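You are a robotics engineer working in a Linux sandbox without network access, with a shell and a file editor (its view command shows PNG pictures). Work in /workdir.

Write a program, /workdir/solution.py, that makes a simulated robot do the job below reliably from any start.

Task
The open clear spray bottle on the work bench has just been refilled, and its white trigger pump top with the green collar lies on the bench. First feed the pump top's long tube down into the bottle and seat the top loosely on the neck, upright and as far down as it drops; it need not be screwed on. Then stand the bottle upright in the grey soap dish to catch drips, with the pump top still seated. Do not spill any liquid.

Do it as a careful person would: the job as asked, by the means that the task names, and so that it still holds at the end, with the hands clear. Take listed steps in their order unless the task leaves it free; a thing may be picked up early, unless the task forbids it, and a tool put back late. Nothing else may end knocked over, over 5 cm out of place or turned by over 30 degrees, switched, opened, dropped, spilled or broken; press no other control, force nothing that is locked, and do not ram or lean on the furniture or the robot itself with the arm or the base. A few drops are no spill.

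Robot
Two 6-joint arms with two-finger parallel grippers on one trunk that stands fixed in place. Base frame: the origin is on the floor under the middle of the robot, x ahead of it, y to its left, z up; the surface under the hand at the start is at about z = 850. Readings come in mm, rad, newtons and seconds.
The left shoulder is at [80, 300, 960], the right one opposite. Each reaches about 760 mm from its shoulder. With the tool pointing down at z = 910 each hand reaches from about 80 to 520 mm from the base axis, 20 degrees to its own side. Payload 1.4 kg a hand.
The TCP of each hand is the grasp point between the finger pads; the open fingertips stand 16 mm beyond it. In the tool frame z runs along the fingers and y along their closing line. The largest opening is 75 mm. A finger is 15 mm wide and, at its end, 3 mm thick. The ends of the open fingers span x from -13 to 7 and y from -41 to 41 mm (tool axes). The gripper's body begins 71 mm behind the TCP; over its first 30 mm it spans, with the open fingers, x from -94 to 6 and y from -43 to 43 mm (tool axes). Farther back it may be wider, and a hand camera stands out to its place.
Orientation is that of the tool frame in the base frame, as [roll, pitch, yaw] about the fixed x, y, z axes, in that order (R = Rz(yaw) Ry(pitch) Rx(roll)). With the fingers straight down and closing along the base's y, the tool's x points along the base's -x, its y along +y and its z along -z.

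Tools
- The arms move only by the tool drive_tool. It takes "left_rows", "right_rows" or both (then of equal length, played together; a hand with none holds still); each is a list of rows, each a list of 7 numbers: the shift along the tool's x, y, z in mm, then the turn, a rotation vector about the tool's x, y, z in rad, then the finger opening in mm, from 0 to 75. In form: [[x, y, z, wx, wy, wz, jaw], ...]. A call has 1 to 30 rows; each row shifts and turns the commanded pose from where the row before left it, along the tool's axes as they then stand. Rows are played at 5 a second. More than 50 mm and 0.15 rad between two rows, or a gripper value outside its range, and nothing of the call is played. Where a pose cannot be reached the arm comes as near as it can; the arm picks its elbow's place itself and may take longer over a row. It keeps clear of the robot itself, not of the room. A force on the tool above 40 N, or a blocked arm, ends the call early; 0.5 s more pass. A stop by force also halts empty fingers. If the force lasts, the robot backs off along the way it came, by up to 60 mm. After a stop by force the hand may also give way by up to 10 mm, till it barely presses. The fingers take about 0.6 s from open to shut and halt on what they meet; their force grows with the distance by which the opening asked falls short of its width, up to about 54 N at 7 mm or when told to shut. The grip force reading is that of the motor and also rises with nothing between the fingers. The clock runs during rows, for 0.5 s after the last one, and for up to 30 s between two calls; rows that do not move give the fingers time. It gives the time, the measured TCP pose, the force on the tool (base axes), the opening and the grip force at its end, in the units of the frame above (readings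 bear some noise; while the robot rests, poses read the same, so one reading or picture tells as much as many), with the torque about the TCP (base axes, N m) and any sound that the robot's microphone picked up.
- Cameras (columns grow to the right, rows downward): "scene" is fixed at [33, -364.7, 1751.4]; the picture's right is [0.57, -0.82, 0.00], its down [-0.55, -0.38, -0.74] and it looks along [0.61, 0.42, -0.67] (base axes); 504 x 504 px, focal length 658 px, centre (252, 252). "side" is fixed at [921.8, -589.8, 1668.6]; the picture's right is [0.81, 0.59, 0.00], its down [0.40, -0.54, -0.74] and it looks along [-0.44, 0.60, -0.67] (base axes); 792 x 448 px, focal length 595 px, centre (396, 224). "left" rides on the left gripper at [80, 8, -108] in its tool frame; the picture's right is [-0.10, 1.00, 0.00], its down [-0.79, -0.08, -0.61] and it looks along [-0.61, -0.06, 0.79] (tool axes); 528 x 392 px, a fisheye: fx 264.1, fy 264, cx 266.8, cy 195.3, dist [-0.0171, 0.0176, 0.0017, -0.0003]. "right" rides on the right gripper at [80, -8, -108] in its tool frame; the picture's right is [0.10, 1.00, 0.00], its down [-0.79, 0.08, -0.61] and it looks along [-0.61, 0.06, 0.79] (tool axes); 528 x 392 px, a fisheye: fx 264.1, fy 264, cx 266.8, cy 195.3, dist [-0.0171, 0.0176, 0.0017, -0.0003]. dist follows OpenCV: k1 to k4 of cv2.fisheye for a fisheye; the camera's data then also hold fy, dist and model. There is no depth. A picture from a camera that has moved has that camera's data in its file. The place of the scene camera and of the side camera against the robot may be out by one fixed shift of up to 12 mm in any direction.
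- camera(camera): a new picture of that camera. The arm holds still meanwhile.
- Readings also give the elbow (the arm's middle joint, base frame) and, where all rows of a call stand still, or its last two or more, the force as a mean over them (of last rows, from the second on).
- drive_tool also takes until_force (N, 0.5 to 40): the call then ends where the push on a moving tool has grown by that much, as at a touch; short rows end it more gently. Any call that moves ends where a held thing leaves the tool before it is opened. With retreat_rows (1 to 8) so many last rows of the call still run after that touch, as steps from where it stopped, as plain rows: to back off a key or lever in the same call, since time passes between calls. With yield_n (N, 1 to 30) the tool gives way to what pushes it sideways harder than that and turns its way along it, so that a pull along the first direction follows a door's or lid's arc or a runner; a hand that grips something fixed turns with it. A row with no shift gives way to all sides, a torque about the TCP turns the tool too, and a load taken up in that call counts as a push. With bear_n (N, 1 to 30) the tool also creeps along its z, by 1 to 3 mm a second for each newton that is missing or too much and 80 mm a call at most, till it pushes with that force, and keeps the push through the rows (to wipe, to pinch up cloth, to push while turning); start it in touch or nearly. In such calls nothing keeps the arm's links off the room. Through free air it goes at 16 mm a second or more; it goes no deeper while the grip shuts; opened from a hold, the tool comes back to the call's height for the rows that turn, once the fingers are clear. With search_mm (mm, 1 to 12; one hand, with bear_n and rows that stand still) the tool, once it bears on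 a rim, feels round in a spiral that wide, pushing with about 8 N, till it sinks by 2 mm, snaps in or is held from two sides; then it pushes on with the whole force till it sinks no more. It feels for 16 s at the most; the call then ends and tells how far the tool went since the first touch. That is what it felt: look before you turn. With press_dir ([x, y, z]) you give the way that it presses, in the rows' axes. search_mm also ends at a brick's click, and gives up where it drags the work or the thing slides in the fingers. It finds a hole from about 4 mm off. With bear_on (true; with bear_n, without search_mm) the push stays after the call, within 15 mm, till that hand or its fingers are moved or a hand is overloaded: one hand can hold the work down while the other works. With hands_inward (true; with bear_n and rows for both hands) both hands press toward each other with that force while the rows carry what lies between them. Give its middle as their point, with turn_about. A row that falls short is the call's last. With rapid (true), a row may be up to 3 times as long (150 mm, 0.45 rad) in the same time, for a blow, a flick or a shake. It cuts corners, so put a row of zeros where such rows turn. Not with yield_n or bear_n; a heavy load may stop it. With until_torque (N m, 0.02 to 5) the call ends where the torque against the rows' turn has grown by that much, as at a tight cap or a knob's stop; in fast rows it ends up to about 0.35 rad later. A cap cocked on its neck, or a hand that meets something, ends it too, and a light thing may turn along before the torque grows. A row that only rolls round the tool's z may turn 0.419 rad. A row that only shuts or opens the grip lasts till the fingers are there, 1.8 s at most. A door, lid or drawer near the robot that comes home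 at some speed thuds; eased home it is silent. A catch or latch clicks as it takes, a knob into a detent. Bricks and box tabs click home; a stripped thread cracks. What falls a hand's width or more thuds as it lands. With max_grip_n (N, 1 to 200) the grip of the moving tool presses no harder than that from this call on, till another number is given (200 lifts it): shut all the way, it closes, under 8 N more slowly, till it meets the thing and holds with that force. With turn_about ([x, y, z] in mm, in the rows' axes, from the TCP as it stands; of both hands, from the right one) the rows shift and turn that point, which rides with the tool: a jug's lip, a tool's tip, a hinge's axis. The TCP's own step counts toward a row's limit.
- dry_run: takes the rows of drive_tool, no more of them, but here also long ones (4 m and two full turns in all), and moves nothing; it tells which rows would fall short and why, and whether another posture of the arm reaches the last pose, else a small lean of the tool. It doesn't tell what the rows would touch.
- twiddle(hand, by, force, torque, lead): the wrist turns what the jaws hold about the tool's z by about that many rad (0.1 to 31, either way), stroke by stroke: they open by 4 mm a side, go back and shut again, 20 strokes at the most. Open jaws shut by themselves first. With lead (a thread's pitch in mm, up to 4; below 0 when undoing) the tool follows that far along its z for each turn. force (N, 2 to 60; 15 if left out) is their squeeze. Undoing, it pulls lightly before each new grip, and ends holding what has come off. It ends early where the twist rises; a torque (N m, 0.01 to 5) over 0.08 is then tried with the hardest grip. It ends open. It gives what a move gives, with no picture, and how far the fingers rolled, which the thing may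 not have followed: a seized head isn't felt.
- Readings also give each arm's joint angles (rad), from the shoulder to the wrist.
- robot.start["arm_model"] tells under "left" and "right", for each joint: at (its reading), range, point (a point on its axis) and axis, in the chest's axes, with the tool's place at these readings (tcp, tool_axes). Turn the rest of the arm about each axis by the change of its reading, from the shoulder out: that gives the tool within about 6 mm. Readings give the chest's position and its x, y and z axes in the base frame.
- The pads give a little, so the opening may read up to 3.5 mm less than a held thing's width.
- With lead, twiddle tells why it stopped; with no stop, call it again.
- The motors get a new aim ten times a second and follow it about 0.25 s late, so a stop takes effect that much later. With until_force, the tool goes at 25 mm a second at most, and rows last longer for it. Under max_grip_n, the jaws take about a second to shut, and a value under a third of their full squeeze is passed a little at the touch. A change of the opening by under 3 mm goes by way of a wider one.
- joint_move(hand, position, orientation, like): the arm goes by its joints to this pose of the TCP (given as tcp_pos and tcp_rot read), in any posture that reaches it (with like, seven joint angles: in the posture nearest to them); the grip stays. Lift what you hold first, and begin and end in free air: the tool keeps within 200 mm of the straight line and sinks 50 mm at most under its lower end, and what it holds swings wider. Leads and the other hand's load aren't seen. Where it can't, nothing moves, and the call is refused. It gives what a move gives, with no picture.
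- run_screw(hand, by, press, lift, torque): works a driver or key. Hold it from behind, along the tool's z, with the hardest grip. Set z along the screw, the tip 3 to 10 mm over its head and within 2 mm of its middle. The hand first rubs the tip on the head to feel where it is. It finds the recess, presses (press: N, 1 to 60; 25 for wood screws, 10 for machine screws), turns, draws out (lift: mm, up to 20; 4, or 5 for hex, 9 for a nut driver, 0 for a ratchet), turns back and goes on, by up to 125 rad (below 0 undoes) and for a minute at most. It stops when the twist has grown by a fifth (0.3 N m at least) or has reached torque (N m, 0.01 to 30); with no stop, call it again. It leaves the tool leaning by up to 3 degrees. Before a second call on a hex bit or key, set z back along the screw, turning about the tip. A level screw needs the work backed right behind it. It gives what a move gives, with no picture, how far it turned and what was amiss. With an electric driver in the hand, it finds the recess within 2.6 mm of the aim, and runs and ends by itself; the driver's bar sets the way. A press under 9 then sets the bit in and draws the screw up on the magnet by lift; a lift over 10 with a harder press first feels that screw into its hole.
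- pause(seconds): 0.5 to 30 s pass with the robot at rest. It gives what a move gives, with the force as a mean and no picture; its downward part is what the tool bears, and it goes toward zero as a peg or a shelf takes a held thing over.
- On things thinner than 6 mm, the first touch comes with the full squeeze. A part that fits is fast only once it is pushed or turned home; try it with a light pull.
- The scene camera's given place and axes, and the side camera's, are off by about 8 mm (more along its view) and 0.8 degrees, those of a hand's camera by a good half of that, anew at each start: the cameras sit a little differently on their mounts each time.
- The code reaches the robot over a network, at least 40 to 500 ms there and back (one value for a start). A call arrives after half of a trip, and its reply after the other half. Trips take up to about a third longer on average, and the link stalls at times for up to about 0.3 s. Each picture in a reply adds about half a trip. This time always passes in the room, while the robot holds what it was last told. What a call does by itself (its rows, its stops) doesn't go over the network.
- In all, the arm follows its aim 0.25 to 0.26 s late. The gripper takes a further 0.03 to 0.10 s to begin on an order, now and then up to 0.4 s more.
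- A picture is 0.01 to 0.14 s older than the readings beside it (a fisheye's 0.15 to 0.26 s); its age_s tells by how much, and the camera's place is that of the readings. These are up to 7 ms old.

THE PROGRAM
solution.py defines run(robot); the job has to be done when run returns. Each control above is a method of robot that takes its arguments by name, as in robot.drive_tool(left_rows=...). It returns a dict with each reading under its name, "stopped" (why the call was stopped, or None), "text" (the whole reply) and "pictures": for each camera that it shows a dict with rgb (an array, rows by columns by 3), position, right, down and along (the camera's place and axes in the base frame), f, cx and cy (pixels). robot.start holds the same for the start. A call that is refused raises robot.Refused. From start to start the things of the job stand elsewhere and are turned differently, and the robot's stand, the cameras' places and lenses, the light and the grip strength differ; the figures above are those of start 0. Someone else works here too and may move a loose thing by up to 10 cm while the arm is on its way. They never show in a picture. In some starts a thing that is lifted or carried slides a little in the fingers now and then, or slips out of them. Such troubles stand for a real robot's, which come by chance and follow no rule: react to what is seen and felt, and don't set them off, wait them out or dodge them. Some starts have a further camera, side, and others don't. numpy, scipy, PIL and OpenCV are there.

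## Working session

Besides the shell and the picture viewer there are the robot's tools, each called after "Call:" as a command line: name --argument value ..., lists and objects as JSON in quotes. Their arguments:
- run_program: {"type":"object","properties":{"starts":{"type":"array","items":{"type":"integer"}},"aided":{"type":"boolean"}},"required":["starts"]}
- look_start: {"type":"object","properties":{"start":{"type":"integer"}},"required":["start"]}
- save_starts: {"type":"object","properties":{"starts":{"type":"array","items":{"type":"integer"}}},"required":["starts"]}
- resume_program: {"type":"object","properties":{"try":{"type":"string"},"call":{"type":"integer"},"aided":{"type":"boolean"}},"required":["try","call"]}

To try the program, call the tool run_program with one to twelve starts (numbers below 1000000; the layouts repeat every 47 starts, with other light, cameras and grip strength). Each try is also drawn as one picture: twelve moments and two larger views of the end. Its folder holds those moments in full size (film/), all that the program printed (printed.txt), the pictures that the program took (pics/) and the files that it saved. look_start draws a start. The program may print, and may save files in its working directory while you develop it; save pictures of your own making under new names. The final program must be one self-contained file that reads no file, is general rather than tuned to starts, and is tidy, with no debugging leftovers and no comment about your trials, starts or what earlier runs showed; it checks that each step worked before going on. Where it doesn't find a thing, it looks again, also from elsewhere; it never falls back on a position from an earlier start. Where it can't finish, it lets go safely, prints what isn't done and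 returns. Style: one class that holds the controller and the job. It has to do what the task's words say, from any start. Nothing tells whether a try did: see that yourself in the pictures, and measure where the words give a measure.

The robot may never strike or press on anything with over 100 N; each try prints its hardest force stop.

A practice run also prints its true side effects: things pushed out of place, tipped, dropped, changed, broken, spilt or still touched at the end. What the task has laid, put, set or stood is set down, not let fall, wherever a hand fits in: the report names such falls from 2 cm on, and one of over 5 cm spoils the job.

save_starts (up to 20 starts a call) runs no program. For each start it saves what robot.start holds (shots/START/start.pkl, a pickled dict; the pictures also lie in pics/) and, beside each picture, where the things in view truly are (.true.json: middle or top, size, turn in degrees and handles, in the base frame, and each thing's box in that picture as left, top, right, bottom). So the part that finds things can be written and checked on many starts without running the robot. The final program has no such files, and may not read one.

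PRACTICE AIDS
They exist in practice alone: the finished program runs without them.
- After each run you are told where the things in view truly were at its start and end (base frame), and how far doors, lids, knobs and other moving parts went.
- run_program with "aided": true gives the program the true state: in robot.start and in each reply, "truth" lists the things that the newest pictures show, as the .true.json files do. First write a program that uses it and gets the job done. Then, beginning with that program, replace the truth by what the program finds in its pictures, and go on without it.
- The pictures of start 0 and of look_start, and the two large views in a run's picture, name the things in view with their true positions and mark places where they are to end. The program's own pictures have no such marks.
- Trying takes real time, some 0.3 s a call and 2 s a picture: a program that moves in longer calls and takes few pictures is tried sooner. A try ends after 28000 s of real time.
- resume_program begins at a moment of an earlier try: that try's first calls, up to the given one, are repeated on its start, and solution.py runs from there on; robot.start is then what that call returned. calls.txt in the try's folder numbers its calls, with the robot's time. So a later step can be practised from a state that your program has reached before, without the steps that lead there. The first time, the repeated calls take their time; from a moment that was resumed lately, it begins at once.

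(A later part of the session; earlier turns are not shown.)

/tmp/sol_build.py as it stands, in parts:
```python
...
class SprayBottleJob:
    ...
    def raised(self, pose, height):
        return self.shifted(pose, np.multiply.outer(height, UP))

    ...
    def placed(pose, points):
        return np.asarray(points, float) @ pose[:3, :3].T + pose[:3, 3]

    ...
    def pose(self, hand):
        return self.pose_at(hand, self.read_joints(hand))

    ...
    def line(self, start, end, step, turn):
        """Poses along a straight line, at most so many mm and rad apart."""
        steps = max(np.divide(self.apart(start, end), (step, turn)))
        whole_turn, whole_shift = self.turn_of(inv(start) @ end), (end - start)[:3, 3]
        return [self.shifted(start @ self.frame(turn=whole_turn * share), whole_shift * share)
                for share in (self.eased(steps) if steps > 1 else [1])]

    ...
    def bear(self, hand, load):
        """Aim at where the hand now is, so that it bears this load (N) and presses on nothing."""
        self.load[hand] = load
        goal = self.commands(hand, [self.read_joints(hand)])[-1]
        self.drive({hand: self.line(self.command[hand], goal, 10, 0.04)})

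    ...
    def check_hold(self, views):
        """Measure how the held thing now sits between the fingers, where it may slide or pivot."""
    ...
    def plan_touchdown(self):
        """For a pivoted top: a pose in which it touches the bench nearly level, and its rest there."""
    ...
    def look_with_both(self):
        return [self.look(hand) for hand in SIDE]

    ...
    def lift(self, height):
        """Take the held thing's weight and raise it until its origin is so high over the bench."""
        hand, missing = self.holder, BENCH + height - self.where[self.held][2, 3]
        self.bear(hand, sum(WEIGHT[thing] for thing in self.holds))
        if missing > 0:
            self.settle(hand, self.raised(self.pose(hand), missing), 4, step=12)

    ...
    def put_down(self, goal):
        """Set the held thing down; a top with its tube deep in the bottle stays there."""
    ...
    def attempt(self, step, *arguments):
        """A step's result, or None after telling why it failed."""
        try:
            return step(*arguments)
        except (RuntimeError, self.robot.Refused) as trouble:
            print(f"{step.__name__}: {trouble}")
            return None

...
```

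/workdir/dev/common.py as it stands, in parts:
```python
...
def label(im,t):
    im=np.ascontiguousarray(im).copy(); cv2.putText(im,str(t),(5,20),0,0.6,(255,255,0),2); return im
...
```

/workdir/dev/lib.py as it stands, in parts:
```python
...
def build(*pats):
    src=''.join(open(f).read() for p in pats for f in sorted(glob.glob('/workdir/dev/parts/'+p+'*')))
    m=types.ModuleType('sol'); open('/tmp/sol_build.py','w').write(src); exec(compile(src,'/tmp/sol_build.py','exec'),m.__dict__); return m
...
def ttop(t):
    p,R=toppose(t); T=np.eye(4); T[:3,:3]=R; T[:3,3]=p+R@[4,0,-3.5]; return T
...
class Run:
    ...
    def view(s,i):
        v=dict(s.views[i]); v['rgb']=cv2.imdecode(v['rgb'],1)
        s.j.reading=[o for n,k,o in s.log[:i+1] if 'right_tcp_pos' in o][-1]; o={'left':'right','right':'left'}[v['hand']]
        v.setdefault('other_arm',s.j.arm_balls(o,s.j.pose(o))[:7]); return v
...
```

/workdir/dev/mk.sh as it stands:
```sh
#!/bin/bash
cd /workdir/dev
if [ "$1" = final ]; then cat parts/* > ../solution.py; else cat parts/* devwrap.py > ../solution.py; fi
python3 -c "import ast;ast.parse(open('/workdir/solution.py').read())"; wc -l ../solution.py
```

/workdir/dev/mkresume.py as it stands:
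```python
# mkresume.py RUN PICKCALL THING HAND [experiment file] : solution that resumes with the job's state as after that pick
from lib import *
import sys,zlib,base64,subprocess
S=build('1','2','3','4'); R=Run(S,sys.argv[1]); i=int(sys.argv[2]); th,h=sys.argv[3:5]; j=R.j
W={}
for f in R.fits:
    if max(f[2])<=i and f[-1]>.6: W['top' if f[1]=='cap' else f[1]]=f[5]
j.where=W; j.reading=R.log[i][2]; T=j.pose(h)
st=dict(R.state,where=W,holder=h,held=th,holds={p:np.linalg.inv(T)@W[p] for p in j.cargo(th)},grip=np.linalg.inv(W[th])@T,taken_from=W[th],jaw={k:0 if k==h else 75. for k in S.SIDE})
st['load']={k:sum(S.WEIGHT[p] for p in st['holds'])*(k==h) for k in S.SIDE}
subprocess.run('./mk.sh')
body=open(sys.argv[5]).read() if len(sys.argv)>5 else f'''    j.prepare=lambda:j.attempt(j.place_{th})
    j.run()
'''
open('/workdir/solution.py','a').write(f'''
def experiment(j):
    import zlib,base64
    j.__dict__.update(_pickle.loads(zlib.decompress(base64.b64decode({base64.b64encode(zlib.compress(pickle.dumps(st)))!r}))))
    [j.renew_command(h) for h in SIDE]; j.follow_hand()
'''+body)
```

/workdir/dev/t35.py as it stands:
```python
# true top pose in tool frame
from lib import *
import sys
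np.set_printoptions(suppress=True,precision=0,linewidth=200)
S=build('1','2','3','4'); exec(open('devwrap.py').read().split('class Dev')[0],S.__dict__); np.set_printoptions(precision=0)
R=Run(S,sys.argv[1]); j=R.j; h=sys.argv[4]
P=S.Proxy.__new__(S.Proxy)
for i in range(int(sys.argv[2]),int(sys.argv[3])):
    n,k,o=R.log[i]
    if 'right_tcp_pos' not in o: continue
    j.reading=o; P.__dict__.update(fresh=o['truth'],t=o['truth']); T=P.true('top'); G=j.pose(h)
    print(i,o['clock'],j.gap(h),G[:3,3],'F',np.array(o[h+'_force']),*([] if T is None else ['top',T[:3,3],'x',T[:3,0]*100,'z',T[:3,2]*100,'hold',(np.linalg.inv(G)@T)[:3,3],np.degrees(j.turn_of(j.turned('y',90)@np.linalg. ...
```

```bash
cd /workdir/dev; cut -c1-220 ../runs/028_start28/dbg.txt | head -30; python3 t35.py 028_start28 6 40 right
```

```text
3 lift 110 err -0.5 2.6 -3.8 / 10 -45 -3
5 check_hold [ -5.4   1.1 -11.8] [ -3.5  45.2 -10. ] err 2.0 -1.4 -2.1 / 3 -0 -1  q 0.30 0.30 0.30 0.31 0.31 0.53 0.27 0.53 0.12 0.32 0.20 0.32 0.18
7 lift 110 err 2.1 -1.3 -2.3 / 3 -0 -1
12 settle [1.4 1.5 5. ] 0.4
13 lower -1.2 TRUE bottle [596.  -2. 850.] tilt 0 top-b [ -96.4 -144.6   48.4] tilt 79
6 247.0 32.2 [ 472. -133.  951.] F [-2. -1. -1.] top [ 470. -135.  966.] x [ -9.  57. -82.] z [ 11. -81. -58.] hold [ -5.  -1. -15.] [-6. 46. -8.]
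7 248.3 32.2 [ 472. -133.  951.] F [2. 0. 1.] top [ 470. -135.  966.] x [ -9.  57. -82.] z [ 11. -81. -58.] hold [ -5.  -1. -15.] [-6. 46. -8.]
8 252.5 32.2 [ 518. -146.  939.] F [-1. -1.  0.] top [ 512. -137.  950.] x [ 14. -12. -98.] z [ 28. -95.  16.] hold [ -4.  -0. -16.] [-6. 46. -9.]
9 254.8 32.2 [ 503. -156.  901.] F [-1.  1.  1.] top [ 498. -147.  913.] x [  6. -18. -98.] z [ 29. -94.  18.] hold [ -4.   0. -15.] [-5. 46. -9.]
10 256.2 32.2 [ 502. -157.  901.] F [-1. -1.  0.] top [ 498. -148.  913.] x [  5. -18. -98.] z [ 30. -94.  19.] hold [ -4.   0. -15.] [-5. 46. -9.]
11 257.6 32.2 [ 502. -157.  902.] F [-3. -2. -1.] top [ 497. -148.  913.] x [  5. -18. -98.] z [ 29. -94.  19.] hold [ -4.   0. -15.] [-5. 46. -9.]
12 259.1 32.2 [ 504. -155.  909.] F [3. 4. 0.] top [ 500. -146.  920.] x [  6. -17. -98.] z [ 28. -94.  18.] hold [ -4.   0. -14.] [-5. 46. -9.]
13 261.8 32.2 [ 505. -156.  887.] F [1. 2. 3.] top [ 500. -147.  898.] x [  7. -17. -98.] z [ 29. -94.  18.] hold [ -4.   0. -15.] [-5. 46. -9.]
14 263.4 32.2 [ 505. -155.  886.] F [2. 4. 6.] top [ 500. -147.  898.] x [  8. -17. -98.] z [ 29. -94.  19.] hold [ -5.  -0. -15.] [-5. 46. -9.]
15 265.3 32.2 [ 505. -156.  885.] F [-3. -1.  8.] top [ 499. -147.  898.] x [  9. -17. -98.] z [ 29. -94.  19.] hold [ -5.  -0. -16.] [-6. 46. -8.]
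16 267.7 32.2 [ 505. -158.  886.] F [-1.  4.  7.] top [ 499. -150.  900.] x [  8. -13. -99.] z [ 32. -94.  15.] hold [ -5.  -0. -16.] [-5. 45. -9.]
17 271.4 32.2 [ 510. -164.  893.] F [-0.  2. 10.] top [ 504. -160.  908.] x [   4.    7. -100.] z [ 35. -94.  -5.] hold [ -6.  -1. -16.] [-6. 45. -9.]
18 275.1 32.2 [ 511. -169.  898.] F [-1. -1. 11.] top [ 507. -171.  915.] x [ -2.  25. -97.] z [ 37. -90. -24.] hold [ -9.  -1. -14.] [-5. 45. -9.]
19 278.9 32.0 [ 522. -167.  898.] F [-3. -6. 18.] top [ 517. -174.  919.] x [-15.  37. -92.] z [ 39. -83. -40.] hold [-12.  -0. -19.] [ -8.  43. -15.]
20 282.4 30.4 [ 509. -139.  876.] F [2. 1. 0.] top [ 505. -142.  898.] x [  4. -18. -98.] z [ 24. -95.  19.] hold [ -5.   0. -22.] [  1.  -2. -14.]
21 283.9 30.4 [ 509. -139.  876.] F [1. 1. 0.] top [ 505. -142.  898.] x [  4. -18. -98.] z [ 24. -95.  19.] hold [ -5.  -0. -22.] [  1.  -2. -14.]Traceback (most recent call last):
  File "/workdir/dev/t35.py", line 9, in <module>
    n,k,o=R.log[i]
          ~~~~~^^^
IndexError: list index out of range
```

```bash
cd /workdir/dev; python3 mkresume.py 024_start32 123 top right /tmp/x1.txt
```

```text
1560 ../solution.py
```

Call:
resume_program --try "024_start32" --call 126 --aided true

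```text
start 32: the program ran to its end; ended at 265 s after 20 calls; force stops 0; side effects: spray bench/cap is still touched; picture: runs/029_start32/film.png
truly, at the start (base frame, mm): spray head middle [462.0, -55.0, 883.0], turned -91.0 degrees; spray bottle middle [701.0, -36.0, 969.0], turned 11.0 degrees; soap dish middle [723.0, 104.0, 862.0], turned 50.0 degrees; spray nozzle middle [461.0, -182.0, 859.0], turned to 90.0 degrees (shut 0.0, open 90.0); trigger middle [461.0, -148.0, 868.0], turned to -0.0 degrees (shut 0.0, open 19.0); left bench drawer middle [621.0, 407.0, 712.0], slid to 0.0 (shut 0.0, open 340.0); measuring jug middle [703.0, -370.0, 922.0], turned -120.0 degrees; middle bench drawer middle [621.0, -120.0, 712.0], slid to 0.0 (shut 0.0, open 340.0); scouring sponge middle [750.0, 450.0, 865.0]; bottle brush middle [588.0, -700.0, 882.0], turned -88.0 degrees; right bench drawer middle [621.0, -647.0, 712.0], slid to 0.0 (shut 0.0, open 340.0)
truly, at the end (base frame, mm): spray head middle [490.0, -167.0, 971.0], turned 108.0 degrees; spray bottle middle [560.0, 2.0, 969.0], turned 92.0 degrees; soap dish middle [723.0, 104.0, 862.0], turned 50.0 degrees; trigger middle [525.0, -203.0, 890.0], turned to -0.0 degrees (shut 0.0, open 19.0); spray nozzle middle [536.0, -214.0, 860.0], turned to 89.7 degrees (shut 0.0, open 90.0); measuring jug middle [703.0, -370.0, 922.0], turned -120.0 degrees; middle bench drawer middle [621.0, -120.0, 712.0], slid to 0.0 (shut 0.0, open 340.0); plastic tumbler middle [883.0, -230.0, 896.0], turned -90.0 degrees
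truly, parts that move: spray nozzle turns from 0 (shut) to 90 (open) degrees: 90 at the start, 89.7 to 90 on the way, 89.7 at the end; trigger turns from 0 (shut) to 19 (open) degrees: -0 at the start, -0 to -0 on the way, -0 at the end; left bench drawer slides from 0 (shut) to 340 (open) mm: 0 at the start, 0 to 0 on the way, 0 at the end; middle bench drawer slides from 0 (shut) to 340 (open) mm: 0 at the start, 0 to 0 on the way, 0 at the end; right bench drawer slides from 0 (shut) to 340 (open) mm: 0 at the start, 0 to 0 on the way, 0 at the end; utility room light switch turns from -7 (shut) to 7 (open) degrees: 7 at the start, 7 to 7 on the way, 7 at the end; bathroom light switch turns from -7 (shut) to 7 (open) degrees: 7 at the start, 7 to 7 on the way, 7 at the end
[ 500. -210.  899.] 1.4352434612243623e-14
```

```bash
cd /workdir/dev; python3 t35.py 029_start32 10 40 right 2>/dev/null; python3 mkresume.py 024_start31 97 top right /tmp/x1.txt
```

```text
10 234.2 32.0 [ 505. -215.  904.] F [1. 0. 1.] top [ 498. -203.  914.] x [  9. -17. -98.] z [ 22. -96.  19.] hold [ -1.  -1. -17.] [ -8.  46. -13.]
11 236.5 32.0 [ 507. -216.  888.] F [0. 2. 2.] top [ 499. -203.  898.] x [  9. -17. -98.] z [ 22. -96.  19.] hold [ -1.  -1. -18.] [ -7.  46. -13.]
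12 238.0 32.0 [ 508. -216.  888.] F [2. 2. 6.] top [ 500. -202.  898.] x [ 10. -17. -98.] z [ 22. -96.  19.] hold [ -1.  -1. -19.] [ -8.  46. -12.]
13 240.0 32.0 [ 511. -216.  887.] F [ 0.  1. 10.] top [ 503. -202.  898.] x [ 13. -16. -98.] z [ 22. -96.  19.] hold [ -2.  -1. -19.] [ -8.  48. -12.]
14 242.4 32.0 [ 512. -218.  888.] F [1. 4. 6.] top [ 504. -205.  900.] x [ 13. -11. -99.] z [ 25. -96.  14.] hold [ -2.   0. -19.] [ -8.  47. -12.]
15 246.0 32.0 [ 514. -223.  893.] F [-1. -0.  7.] top [ 506. -214.  908.] x [   7.    6. -100.] z [ 29. -95.  -4.] hold [ -4.   0. -19.] [ -8.  47. -12.]
16 250.1 32.0 [ 519. -223.  897.] F [ 0. -1. 10.] top [ 511. -219.  914.] x [  0.  25. -97.] z [ 35. -91. -23.] hold [ -5.  -0. -18.] [ -8.  47. -13.]
17 254.6 31.6 [ 531. -206.  902.] F [3. 0. 7.] top [ 524. -203.  920.] x [-10.  46. -88.] z [ 44. -78. -45.] hold [ -1.   0. -20.] [ -9.  48. -15.]
18 258.2 31.6 [ 530. -212.  901.] F [-3. -1. 10.] top [ 526. -212.  921.] x [-16.  55. -82.] z [ 46. -70. -55.] hold [ -2.   3. -21.] [ -9.  47. -14.]
19 262.2 31.6 [ 533. -214.  902.] F [ 3. -3.  7.] top [ 527. -217.  921.] x [-20.  61. -77.] z [ 46. -63. -62.] hold [ -3.  -0. -20.] [ -9.  47. -14.]
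20 264.6 31.6 [ 534. -214.  904.] F [-1. -0.  0.] top [ 527. -217.  922.] x [-20.  61. -77.] z [ 46. -63. -62.] hold [ -2.  -1. -19.] [ -9.  47. -15.]
1560 ../solution.py
```

Call:
resume_program --try "024_start31" --call 99 --aided true

```text
start 31: the program ran to its end; ended at 205 s after 21 calls; force stops 0; side effects: spray bench/cap is still touched; picture: runs/030_start31/film.png
truly, at the start (base frame, mm): spray head middle [499.0, -115.0, 883.0], turned -91.0 degrees; spray bottle middle [746.0, -58.0, 969.0], turned 168.0 degrees; soap dish middle [643.0, 204.0, 862.0], turned -4.0 degrees; spray nozzle middle [498.0, -242.0, 859.0], turned to 90.0 degrees (shut 0.0, open 90.0); trigger middle [498.0, -208.0, 868.0], turned to -0.0 degrees (shut 0.0, open 19.0); left bench drawer middle [521.0, 307.0, 712.0], slid to 0.0 (shut 0.0, open 340.0); scouring sponge middle [650.0, 350.0, 865.0]; middle bench drawer middle [521.0, -220.0, 712.0], slid to 0.0 (shut 0.0, open 340.0); bar of soap middle [810.0, 310.0, 865.0], turned -75.0 degrees; nail brush middle [810.0, 450.0, 867.0], turned -70.0 degrees
truly, at the end (base frame, mm): spray head middle [435.0, -36.0, 883.0], turned -29.0 degrees; spray bottle middle [469.0, 122.0, 969.0], turned -179.0 degrees; soap dish middle [643.0, 204.0, 862.0], turned -4.0 degrees; trigger middle [482.0, -117.0, 868.0], turned to -0.0 degrees (shut 0.0, open 19.0); spray nozzle middle [499.0, -146.0, 859.0], turned to 87.5 degrees (shut 0.0, open 90.0); middle bench drawer middle [521.0, -220.0, 712.0], slid to 0.0 (shut 0.0, open 340.0); utility room light switch middle [63.0, 583.0, 1203.0], turned to 7.0 degrees (shut -7.0, open 7.0); bathroom light switch middle [36.0, 583.0, 1203.0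], turned to 7.0 degrees (shut -7.0, open 7.0); oil vial middle [870.0, -150.0, 879.0], turned -90.0 degrees; vial cap middle [870.0, -150.0, 904.0], turned -90.0 degrees; measuring jug middle [740.0, -430.0, 922.0], turned -120.0 degrees; scouring sponge middle [650.0, 350.0, 865.0]; funnel middle [850.0, 70.0, 912.0], turned -90.0 degrees
truly, parts that move: spray nozzle turns from 0 (shut) to 90 (open) degrees: 90 at the start, 87.5 to 90 on the way, 87.5 at the end; trigger turns from 0 (shut) to 19 (open) degrees: -0 at the start, -0 to -0 on the way, -0 at the end; left bench drawer slides from 0 (shut) to 340 (open) mm: 0 at the start, 0 to 0 on the way, 0 at the end; middle bench drawer slides from 0 (shut) to 340 (open) mm: 0 at the start, 0 to 0 on the way, 0 at the end; utility room light switch turns from -7 (shut) to 7 (open) degrees: 7 at the start, 7 to 7 on the way, 7 at the end; bathroom light switch turns from -7 (shut) to 7 (open) degrees: 7 at the start, 7 to 7 on the way, 7 at the end
[ 470. -120.  899.] 5.93269729352375e-15
```

```bash
cd /workdir/dev; python3 t35.py 030_start31 8 40 right 2>/dev/null
```

```text
8 177.0 31.3 [ 475. -123.  942.] F [0. 0. 1.] top [ 463. -107.  944.] x [ 14. -13. -98.] z [ 48. -86.  18.] hold [  8.  -1. -18.] [-3. 46. -8.]
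9 179.1 31.3 [ 472. -124.  904.] F [ 0. -2.  1.] top [ 461. -109.  907.] x [ 13. -14. -98.] z [ 48. -86.  19.] hold [  8.  -1. -18.] [-3. 47. -8.]
10 180.3 31.3 [ 475. -123.  904.] F [-0. -1. -1.] top [ 463. -107.  907.] x [ 14. -14. -98.] z [ 48. -85.  19.] hold [  8.  -1. -18.] [-3. 46. -8.]
11 181.6 31.3 [ 474. -124.  904.] F [ 1.  2. -2.] top [ 463. -107.  907.] x [ 14. -14. -98.] z [ 48. -85.  19.] hold [  8.  -1. -18.] [-3. 46. -8.]
12 182.9 31.3 [ 473. -125.  907.] F [-1. -2. -2.] top [ 461. -108.  910.] x [ 13. -14. -98.] z [ 48. -86.  18.] hold [  8.  -1. -18.] [-3. 47. -8.]
13 185.1 31.3 [ 476. -123.  895.] F [1. 2. 4.] top [ 464. -106.  898.] x [ 15. -13. -98.] z [ 48. -86.  19.] hold [  8.  -1. -19.] [-3. 46. -8.]
14 186.6 31.3 [ 476. -122.  894.] F [2. 2. 9.] top [ 465. -106.  898.] x [ 15. -13. -98.] z [ 48. -85.  19.] hold [  7.  -1. -19.] [-3. 47. -8.]
15 188.4 31.3 [ 478. -123.  893.] F [-2.  0. 14.] top [ 465. -106.  898.] x [ 17. -12. -98.] z [ 49. -85.  19.] hold [  7.  -1. -20.] [-3. 47. -8.]
16 190.7 31.3 [ 482. -122.  893.] F [-1.  3.  8.] top [ 469. -106.  898.] x [ 18. -11. -98.] z [ 49. -85.  19.] hold [  7.  -0. -20.] [-3. 44. -8.]
17 194.3 31.3 [ 482. -120.  891.] F [1. 2. 7.] top [ 471. -105.  898.] x [ 19. -11. -98.] z [ 46. -87.  19.] hold [  9.  -0. -18.] [-2. 28. -8.]
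18 197.6 31.3 [ 481. -117.  888.] F [-1. -0.  9.] top [ 471. -105.  898.] x [ 18. -11. -98.] z [ 46. -87.  18.] hold [  9.   0. -16.] [-0. 16. -9.]
19 200.6 31.3 [ 480. -115.  887.] F [-2. -1.  9.] top [ 471. -105.  898.] x [ 19. -11. -98.] z [ 46. -87.  19.] hold [ 10.   0. -15.] [ 1.  4. -8.]
20 202.7 31.3 [ 480. -115.  885.] F [-5. -2. 10.] top [ 471. -105.  898.] x [ 19. -11. -98.] z [ 45. -87.  19.] hold [ 10.   1. -15.] [ 2. -0. -8.]
21 205.2 31.3 [ 480. -114.  887.] F [-4. -2. -0.] top [ 471. -105.  898.] x [ 19. -11. -98.] z [ 45. -87.  19.] hold [ 10.  -0. -13.] [ 2. -1. -8.]
```

```bash
cd /workdir/dev; cat > /tmp/p3.py <<'E'
from lib import *
S=build('1','2','3','4'); R=Run(S,'027_start28')
print([(i,v['hand']) for i,v in R.views.items()][:12])
ims=[]
for i in (4,5,14,15):
    v=R.view(i); ims.append(label(cv2.resize(np.ascontiguousarray(v['rgb'][::-1,::-1]),None,fx=1.5,fy=1.5,interpolation=cv2.INTER_CUBIC),i))
cv2.imwrite('/tmp/a.png',np.vstack([np.hstack(ims[:2]),np.hstack(ims[2:])])[...,::-1])
E
PYTHONPATH=.:$PYTHONPATH python3 /tmp/p3.py; ls ../runs/029_start32/film
```

```text
[(4, 'left'), (5, 'right'), (14, 'left'), (15, 'right'), (17, 'left'), (18, 'right'), (20, 'left'), (21, 'right'), (24, 'left'), (25, 'right'), (29, 'left'), (30, 'right')]
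00_0s.png
01_18s.png
02_35s.png
03_58s.png
04_75s.png
05_96s.png
06_116s.png
07_139s.png
08_166s.png
09_196s.png
10_231s.png
11_265s.png
```

View /tmp/a.png

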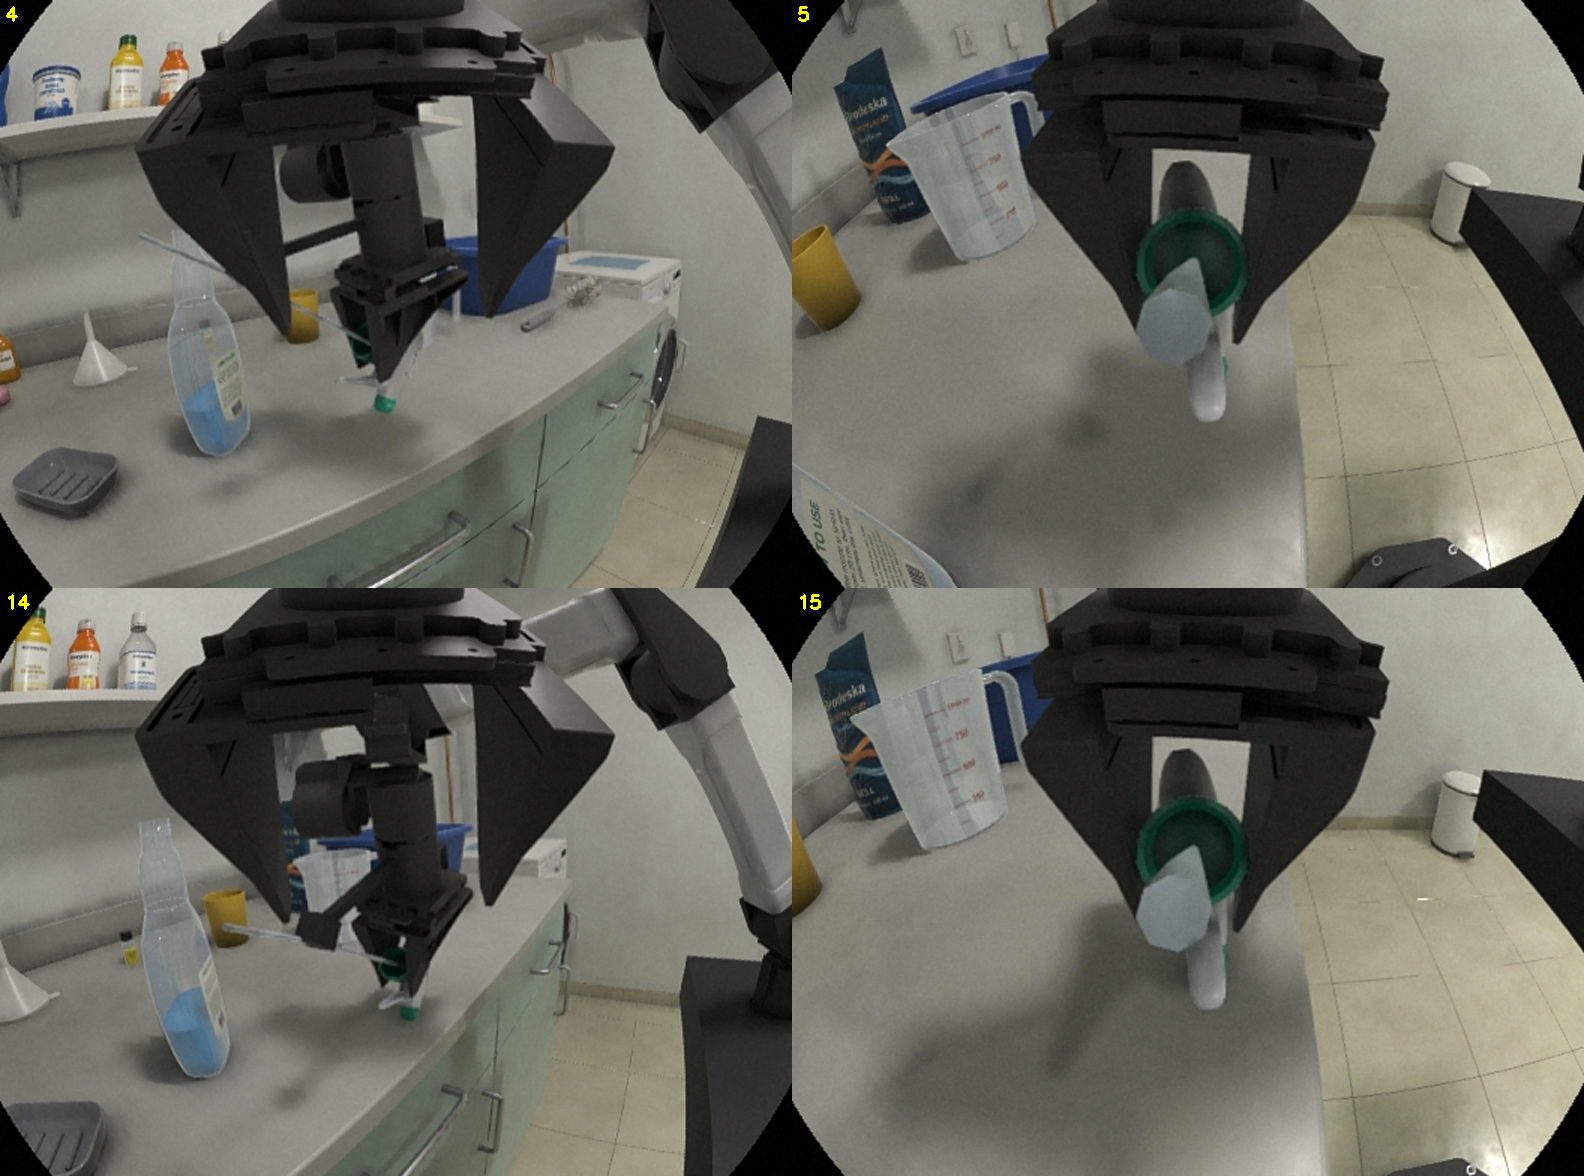

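```bash
cd /workdir/dev; cat > /tmp/x1.txt <<'E'
    s=j; s.lift(110); s.check_hold(s.look_with_both())
    touchdown, s.taken_from = s.plan_touchdown()
    hand, tool = s.holder, s.taken_from @ s.grip
    s.put_down(touchdown)
    a=s.pose(hand); globals()['LONG_LEAD']=90
    L=s.line(a,tool,100,0.25)
    for P,p in ((a,20),(L[1],20),(L[1],30),(L[1],40),(L[1],50),(L[2],50),(L[2],60)):
        s.attempt(s.slide,hand, s.raised(P,-p))
    s.bear(hand,0)
E
python3 mkresume.py 024_start32 123 top right /tmp/x1.txt
```

```text
1560 ../solution.py
```

Call:
resume_program --try "024_start32" --call 126 --aided true

```text
start 32: the program ran to its end; ended at 256 s after 20 calls; force stops 1, the hardest at 40 N; side effects: spray bench/cap is still touched; spray bench trigger is still touched; picture: runs/031_start32/film.png
truly, at the start (base frame, mm): spray head middle [462.0, -55.0, 883.0], turned -91.0 degrees; spray bottle middle [701.0, -36.0, 969.0], turned 11.0 degrees; soap dish middle [723.0, 104.0, 862.0], turned 50.0 degrees; spray nozzle middle [461.0, -182.0, 859.0], turned to 90.0 degrees (shut 0.0, open 90.0); trigger middle [461.0, -148.0, 868.0], turned to -0.0 degrees (shut 0.0, open 19.0); left bench drawer middle [621.0, 407.0, 712.0], slid to 0.0 (shut 0.0, open 340.0); measuring jug middle [703.0, -370.0, 922.0], turned -120.0 degrees; middle bench drawer middle [621.0, -120.0, 712.0], slid to 0.0 (shut 0.0, open 340.0); scouring sponge middle [750.0, 450.0, 865.0]; bottle brush middle [588.0, -700.0, 882.0], turned -88.0 degrees; right bench drawer middle [621.0, -647.0, 712.0], slid to 0.0 (shut 0.0, open 340.0)
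truly, at the end (base frame, mm): spray head middle [488.0, -134.0, 904.0], turned 7.0 degrees; spray bottle middle [560.0, 2.0, 969.0], turned 92.0 degrees; soap dish middle [723.0, 104.0, 862.0], turned 50.0 degrees; trigger middle [517.0, -219.0, 873.0], turned to -0.0 degrees (shut 0.0, open 19.0); spray nozzle middle [528.0, -249.0, 859.0], turned to 90.0 degrees (shut 0.0, open 90.0); middle bench drawer middle [621.0, -120.0, 712.0], slid to 0.0 (shut 0.0, open 340.0); measuring jug middle [703.0, -370.0, 922.0], turned -120.0 degrees; plastic tumbler middle [883.0, -230.0, 896.0], turned -90.0 degrees; utility room light switch middle [163.0, 683.0, 1203.0], turned to 7.0 degrees (shut -7.0, open 7.0)
truly, parts that move: spray nozzle turns from 0 (shut) to 90 (open) degrees: 90 at the start, 88.5 to 90 on the way, 90 at the end; trigger turns from 0 (shut) to 19 (open) degrees: -0 at the start, -0 to -0 on the way, -0 at the end; left bench drawer slides from 0 (shut) to 340 (open) mm: 0 at the start, 0 to 0 on the way, 0 at the end; middle bench drawer slides from 0 (shut) to 340 (open) mm: 0 at the start, 0 to 0 on the way, 0 at the end; right bench drawer slides from 0 (shut) to 340 (open) mm: 0 at the start, 0 to 0 on the way, 0 at the end; utility room light switch turns from -7 (shut) to 7 (open) degrees: 7 at the start, 7 to 7 on the way, 7 at the end; bathroom light switch turns from -7 (shut) to 7 (open) degrees: 7 at the start, 7 to 7 on the way, 7 at the end
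slide: a move was stopped: stopped in row 5 (right hand): the force on the tool passed its limit at 40 N (the readings are from after the stop); the commanded pose is now the measured one
```

```bash
cd /workdir/dev; python3 t35.py 031_start32 10 40 right 2>/dev/null; grep '!!' ../runs/031_start32/dbg.txt | cut -c1-200
```

```text
10 234.0 32.0 [ 505. -216.  906.] F [-0. -0.  2.] top [ 497. -203.  916.] x [ 11. -16. -98.] z [ 20. -96.  18.] hold [ -2.  -1. -18.] [ -7.  47. -12.]
11 236.3 32.0 [ 507. -216.  888.] F [-0.  2.  3.] top [ 499. -203.  898.] x [ 11. -16. -98.] z [ 20. -96.  18.] hold [ -2.  -1. -18.] [ -7.  47. -12.]
12 237.8 32.0 [ 512. -215.  887.] F [1. 2. 9.] top [ 504. -202.  898.] x [ 15. -16. -98.] z [ 20. -96.  19.] hold [ -2.  -1. -19.] [ -7.  47. -12.]
13 240.2 32.0 [ 515. -223.  891.] F [-0.  3.  8.] top [ 506. -212.  905.] x [ 10.   1. -99.] z [ 29. -96.   2.] hold [ -2.  -0. -19.] [ -8.  46. -12.]
14 242.1 31.6 [ 517. -222.  888.] F [-3. -0. 13.] top [ 508. -211.  905.] x [   8.    0. -100.] z [ 28. -96.   2.] hold [ -4.   1. -21.] [ -8.  46. -15.]
15 244.3 29.2 [ 524. -218.  871.] F [0. 0. 1.] top [ 507. -204.  902.] x [ 21. -12. -97.] z [ 22. -96.  16.] hold [-12.  -1. -36.] [ -5.  37. -10.]
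16 245.5 29.2 [ 524. -217.  871.] F [ 2.  1. -1.] top [ 506. -203.  901.] x [ 21. -12. -97.] z [ 22. -96.  16.] hold [-12.  -1. -35.] [ -5.  37. -10.]
17 247.4 29.2 [ 522. -217.  868.] F [-4. -1.  7.] top [ 506. -203.  901.] x [ 21. -11. -97.] z [ 22. -96.  16.] hold [-13.   0. -37.] [ -5.  36. -10.]
18 249.9 29.2 [ 523. -219.  871.] F [-5. -1. 12.] top [ 508. -213.  907.] x [ 13.   7. -99.] z [ 30. -95.  -3.] hold [-13.   0. -37.] [ -6.  36. -10.]
19 251.9 29.2 [ 525. -215.  866.] F [-6. -2. 24.] top [ 510. -211.  905.] x [ 12.   2. -99.] z [ 29. -96.   2.] hold [-15.   1. -39.] [ -6.  32. -13.]
20 255.8 29.2 [ 527. -216.  871.] F [0. 0. 2.] top [ 510. -211.  905.] x [ 12.   2. -99.] z [ 28. -96.   2.] hold [-13.  -1. -36.] [ -6.  33. -14.]
15    !! stopped in row 5 (right hand): the force on the tool passed its limit at 40 N (the readings are from after the stop); the commanded pose is now the measured one ['stopped in row 5 (right hand
```

```bash
cd /workdir/dev; cat t35.py; cat > /tmp/p4.py <<'E'
from lib import *
from numpy.linalg import inv
np.set_printoptions(suppress=True,precision=1,linewidth=200)
S=build('1','2','3','4')
for run,h,idx in (('031_start32','right',(1,11,13,14,15,17,19,20)),('027_start28','right',(1,13,22,23,27,31,38)),('028_start28','right',(13,17,18,19,20)),('024_start32','right',(125,134,135,136)),('024_start31','right',(99,103,104,108)),('025_start28','right',range(141,156))):
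    R=Run(S,run); j=R.j
    for i in idx:
        o=R.log[i][2]
        if 'right_tcp_pos' not in o or len(o['truth'])<3: continue
        j.reading=o
        try: G=ttop(o['truth'])
        except Exception: continue
        H=inv(j.pose(h))@G; c=j.placed(inv(H),[80,-8,-108])
        print(run,i,o['right_finger_gap'],'lens in top frame',c,'tube pt in tool',j.placed(H,[0,0,c[2]])-[80,-8,-108],'dir',-H[:3,2]*100)
E
PYTHONPATH=.:$PYTHONPATH python3 /tmp/p4.py
```

```text
# true top pose in tool frame
from lib import *
import sys
np.set_printoptions(suppress=True,precision=0,linewidth=200)
S=build('1','2','3','4'); exec(open('devwrap.py').read().split('class Dev')[0],S.__dict__); np.set_printoptions(precision=0)
R=Run(S,sys.argv[1]); j=R.j; h=sys.argv[4]
P=S.Proxy.__new__(S.Proxy)
for i in range(int(sys.argv[2]),int(sys.argv[3])):
    n,k,o=R.log[i]
    if 'right_tcp_pos' not in o: continue
    j.reading=o; P.__dict__.update(fresh=o['truth'],t=o['truth']); T=P.true('top'); G=j.pose(h)
    print(i,o['clock'],j.gap(h),G[:3,3],'F',np.array(o[h+'_force']),*([] if T is None else ['top',T[:3,3],'x',T[:3,0]*100,'z',T[:3,2]*100,'hold',(np.linalg.inv(G)@T)[:3,3],np.degrees(j.turn_of(j.turned('y',90)@np.linalg.inv(G)@T))]))
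031_start32 1 32.0 lens in top frame [  -2.3   -2.9 -121.8] tube pt in tool [2.2 2.2 2. ] dir [ 68.4  -3.5 -72.9]
031_start32 11 32.0 lens in top frame [  -0.3   -3.5 -121.8] tube pt in tool [0.9 3.3 0.7] dir [ 67.9  -3.1 -73.4]
031_start32 13 32.0 lens in top frame [   0.5   -2.9 -121.3] tube pt in tool [0.2 2.9 0. ] dir [ 68.2  -4.  -73. ]
031_start32 14 31.6 lens in top frame [   1.3   -4.1 -121.3] tube pt in tool [ 0.   4.3 -0.2] dir [ 69.3  -3.5 -72. ]
031_start32 15 29.2 lens in top frame [  -1.2   -3.6 -117. ] tube pt in tool [1.2 3.3 1.4] dir [ 79.6  -3.1 -60.5]
031_start32 17 29.2 lens in top frame [  -0.7   -4.9 -117.1] tube pt in tool [1.1 4.7 1.2] dir [ 80.2  -3.3 -59.7]
031_start32 19 29.2 lens in top frame [  -6.1   -6.9 -117.9] tube pt in tool [4.2 5.3 6.3] dir [ 84.5  -3.4 -53.4]
031_start32 20 29.2 lens in top frame [  -7.9   -6.3 -117.4] tube pt in tool [5.1 4.2 7.7] dir [ 83.8  -2.6 -54.5]
027_start28 1 32.2 lens in top frame [  -4.3   -3.2 -126.3] tube pt in tool [3.5 2.5 3.3] dir [ 69.4  -3.5 -71.9]
027_start28 13 32.2 lens in top frame [  -1.1   -3.9 -129. ] tube pt in tool [1.3 3.6 1.1] dir [ 69.8  -3.4 -71.5]
027_start28 22 32.0 lens in top frame [  -1.8   -3.7 -126.8] tube pt in tool [1.9 3.3 1.7] dir [ 70.   -3.5 -71.3]
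027_start28 23 40.0 lens in top frame [   2.4    7.9 -135.3] tube pt in tool [ 3.5 -6.9  2.9] dir [ 53.1  -8.9 -84.3]
027_start28 27 75.0 lens in top frame [  -2.9    7.7 -134. ] tube pt in tool [ 6.6 -2.8  4.2] dir [ 52.   -5.2 -85.3]
027_start28 31 75.0 lens in top frame [  -2.5    8.6 -134. ] tube pt in tool [ 6.9 -3.7  4.3] dir [ 51.1  -5.3 -85.8]
027_start28 38 75.0 lens in top frame [  -0.2    6.7 -135. ] tube pt in tool [ 4.4 -4.2  2.7] dir [ 49.2  -5.5 -86.9]
028_start28 13 32.2 lens in top frame [  -3.1   -5.7 -125.6] tube pt in tool [3.  5.  2.7] dir [ 69.5  -2.7 -71.8]
028_start28 17 32.2 lens in top frame [  -3.    -3.8 -126.5] tube pt in tool [2.7 3.2 2.5] dir [ 70.2  -3.4 -71.1]
028_start28 18 32.2 lens in top frame [  -1.8   -3.3 -129.7] tube pt in tool [1.8 3.  1.6] dir [ 70.2  -3.  -71.1]
028_start28 19 32.0 lens in top frame [   0.3   -4.5 -128.2] tube pt in tool [0.7 4.4 0.6] dir [ 72.7  -2.5 -68.7]
028_start28 20 30.4 lens in top frame [-84.4 -29.9 -81.1] tube pt in tool [-3.5  8.5 89.1] dir [99.9  0.5  3.9]
024_start32 125 32.0 lens in top frame [  -3.    -2.  -121.7] tube pt in tool [2.5 1.2 2.3] dir [ 68.3  -4.1 -72.9]
024_start32 134 32.0 lens in top frame [  -1.    -2.9 -120.7] tube pt in tool [1.3 2.6 1. ] dir [ 67.9  -3.7 -73.3]
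024_start32 135 39.8 lens in top frame [   3.3   -3.1 -102.9] tube pt in tool [-1.6  3.8 -1.7] dir [ 67.5  -4.5 -73.6]
024_start32 136 39.8 lens in top frame [-15.4 -15.8 -79.6] tube pt in tool [-13.4  16.4   6.2] dir [ -3.4  33.1 -94.3]
024_start31 99 32.2 lens in top frame [  -8.    -7.2 -123.7] tube pt in tool [6.6 5.6 6.3] dir [ 69.4  -0.8 -72. ]
024_start31 103 32.2 lens in top frame [  -7.6   -7.3 -123.3] tube pt in tool [6.3 5.8 6.1] dir [ 69.5  -0.8 -71.9]
024_start31 104 31.3 lens in top frame [  -8.4   -9.2 -114.4] tube pt in tool [6.9 7.9 6.6] dir [ 68.9   0.7 -72.5]
024_start31 108 40.3 lens in top frame [  -8.5   -8.6 -114.5] tube pt in tool [7.  7.2 6.7] dir [ 68.8  -0.  -72.6]
025_start28 141 32.2 lens in top frame [  -4.3   -3.7 -126.5] tube pt in tool [3.5 2.9 3.3] dir [ 69.4  -3.2 -72. ]
025_start28 142 32.2 lens in top frame [  -4.2   -3.2 -126. ] tube pt in tool [3.4 2.4 3.2] dir [ 69.4  -3.7 -71.9]
025_start28 145 32.2 lens in top frame [  -4.4   -3.2 -126.3] tube pt in tool [3.6 2.4 3.3] dir [ 69.4  -3.6 -71.9]
025_start28 146 32.2 lens in top frame [  -3.8   -3.2 -126. ] tube pt in tool [3.1 2.6 2.9] dir [ 69.4  -3.5 -72. ]
025_start28 147 32.2 lens in top frame [  -2.3   -4.5 -124.5] tube pt in tool [2.3 4.  2. ] dir [ 69.1  -2.8 -72.2]
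025_start28 148 32.2 lens in top frame [  -2.    -4.6 -126.1] tube pt in tool [2.  4.2 1.8] dir [ 69.2  -2.6 -72.2]
025_start28 149 32.2 lens in top frame [  -2.6   -5.  -126.3] tube pt in tool [2.5 4.4 2.3] dir [ 69.5  -2.4 -71.8]
025_start28 150 32.2 lens in top frame [  -2.6   -4.9 -126.5] tube pt in tool [2.5 4.4 2.3] dir [ 69.5  -2.4 -71.8]
025_start28 151 32.2 lens in top frame [  -2.9   -5.  -126.4] tube pt in tool [2.8 4.4 2.5] dir [ 69.5  -2.5 -71.8]
025_start28 152 40.0 lens in top frame [   1.3   -4.6 -103.1] tube pt in tool [-0.3  4.8 -0.4] dir [ 69.5  -2.9 -71.8]
025_start28 155 40.0 lens in top frame [ -40.9    0.4 -113.7] tube pt in tool [28.9 -3.3 28.7] dir [ 70.3  -2.2 -71.1]
```

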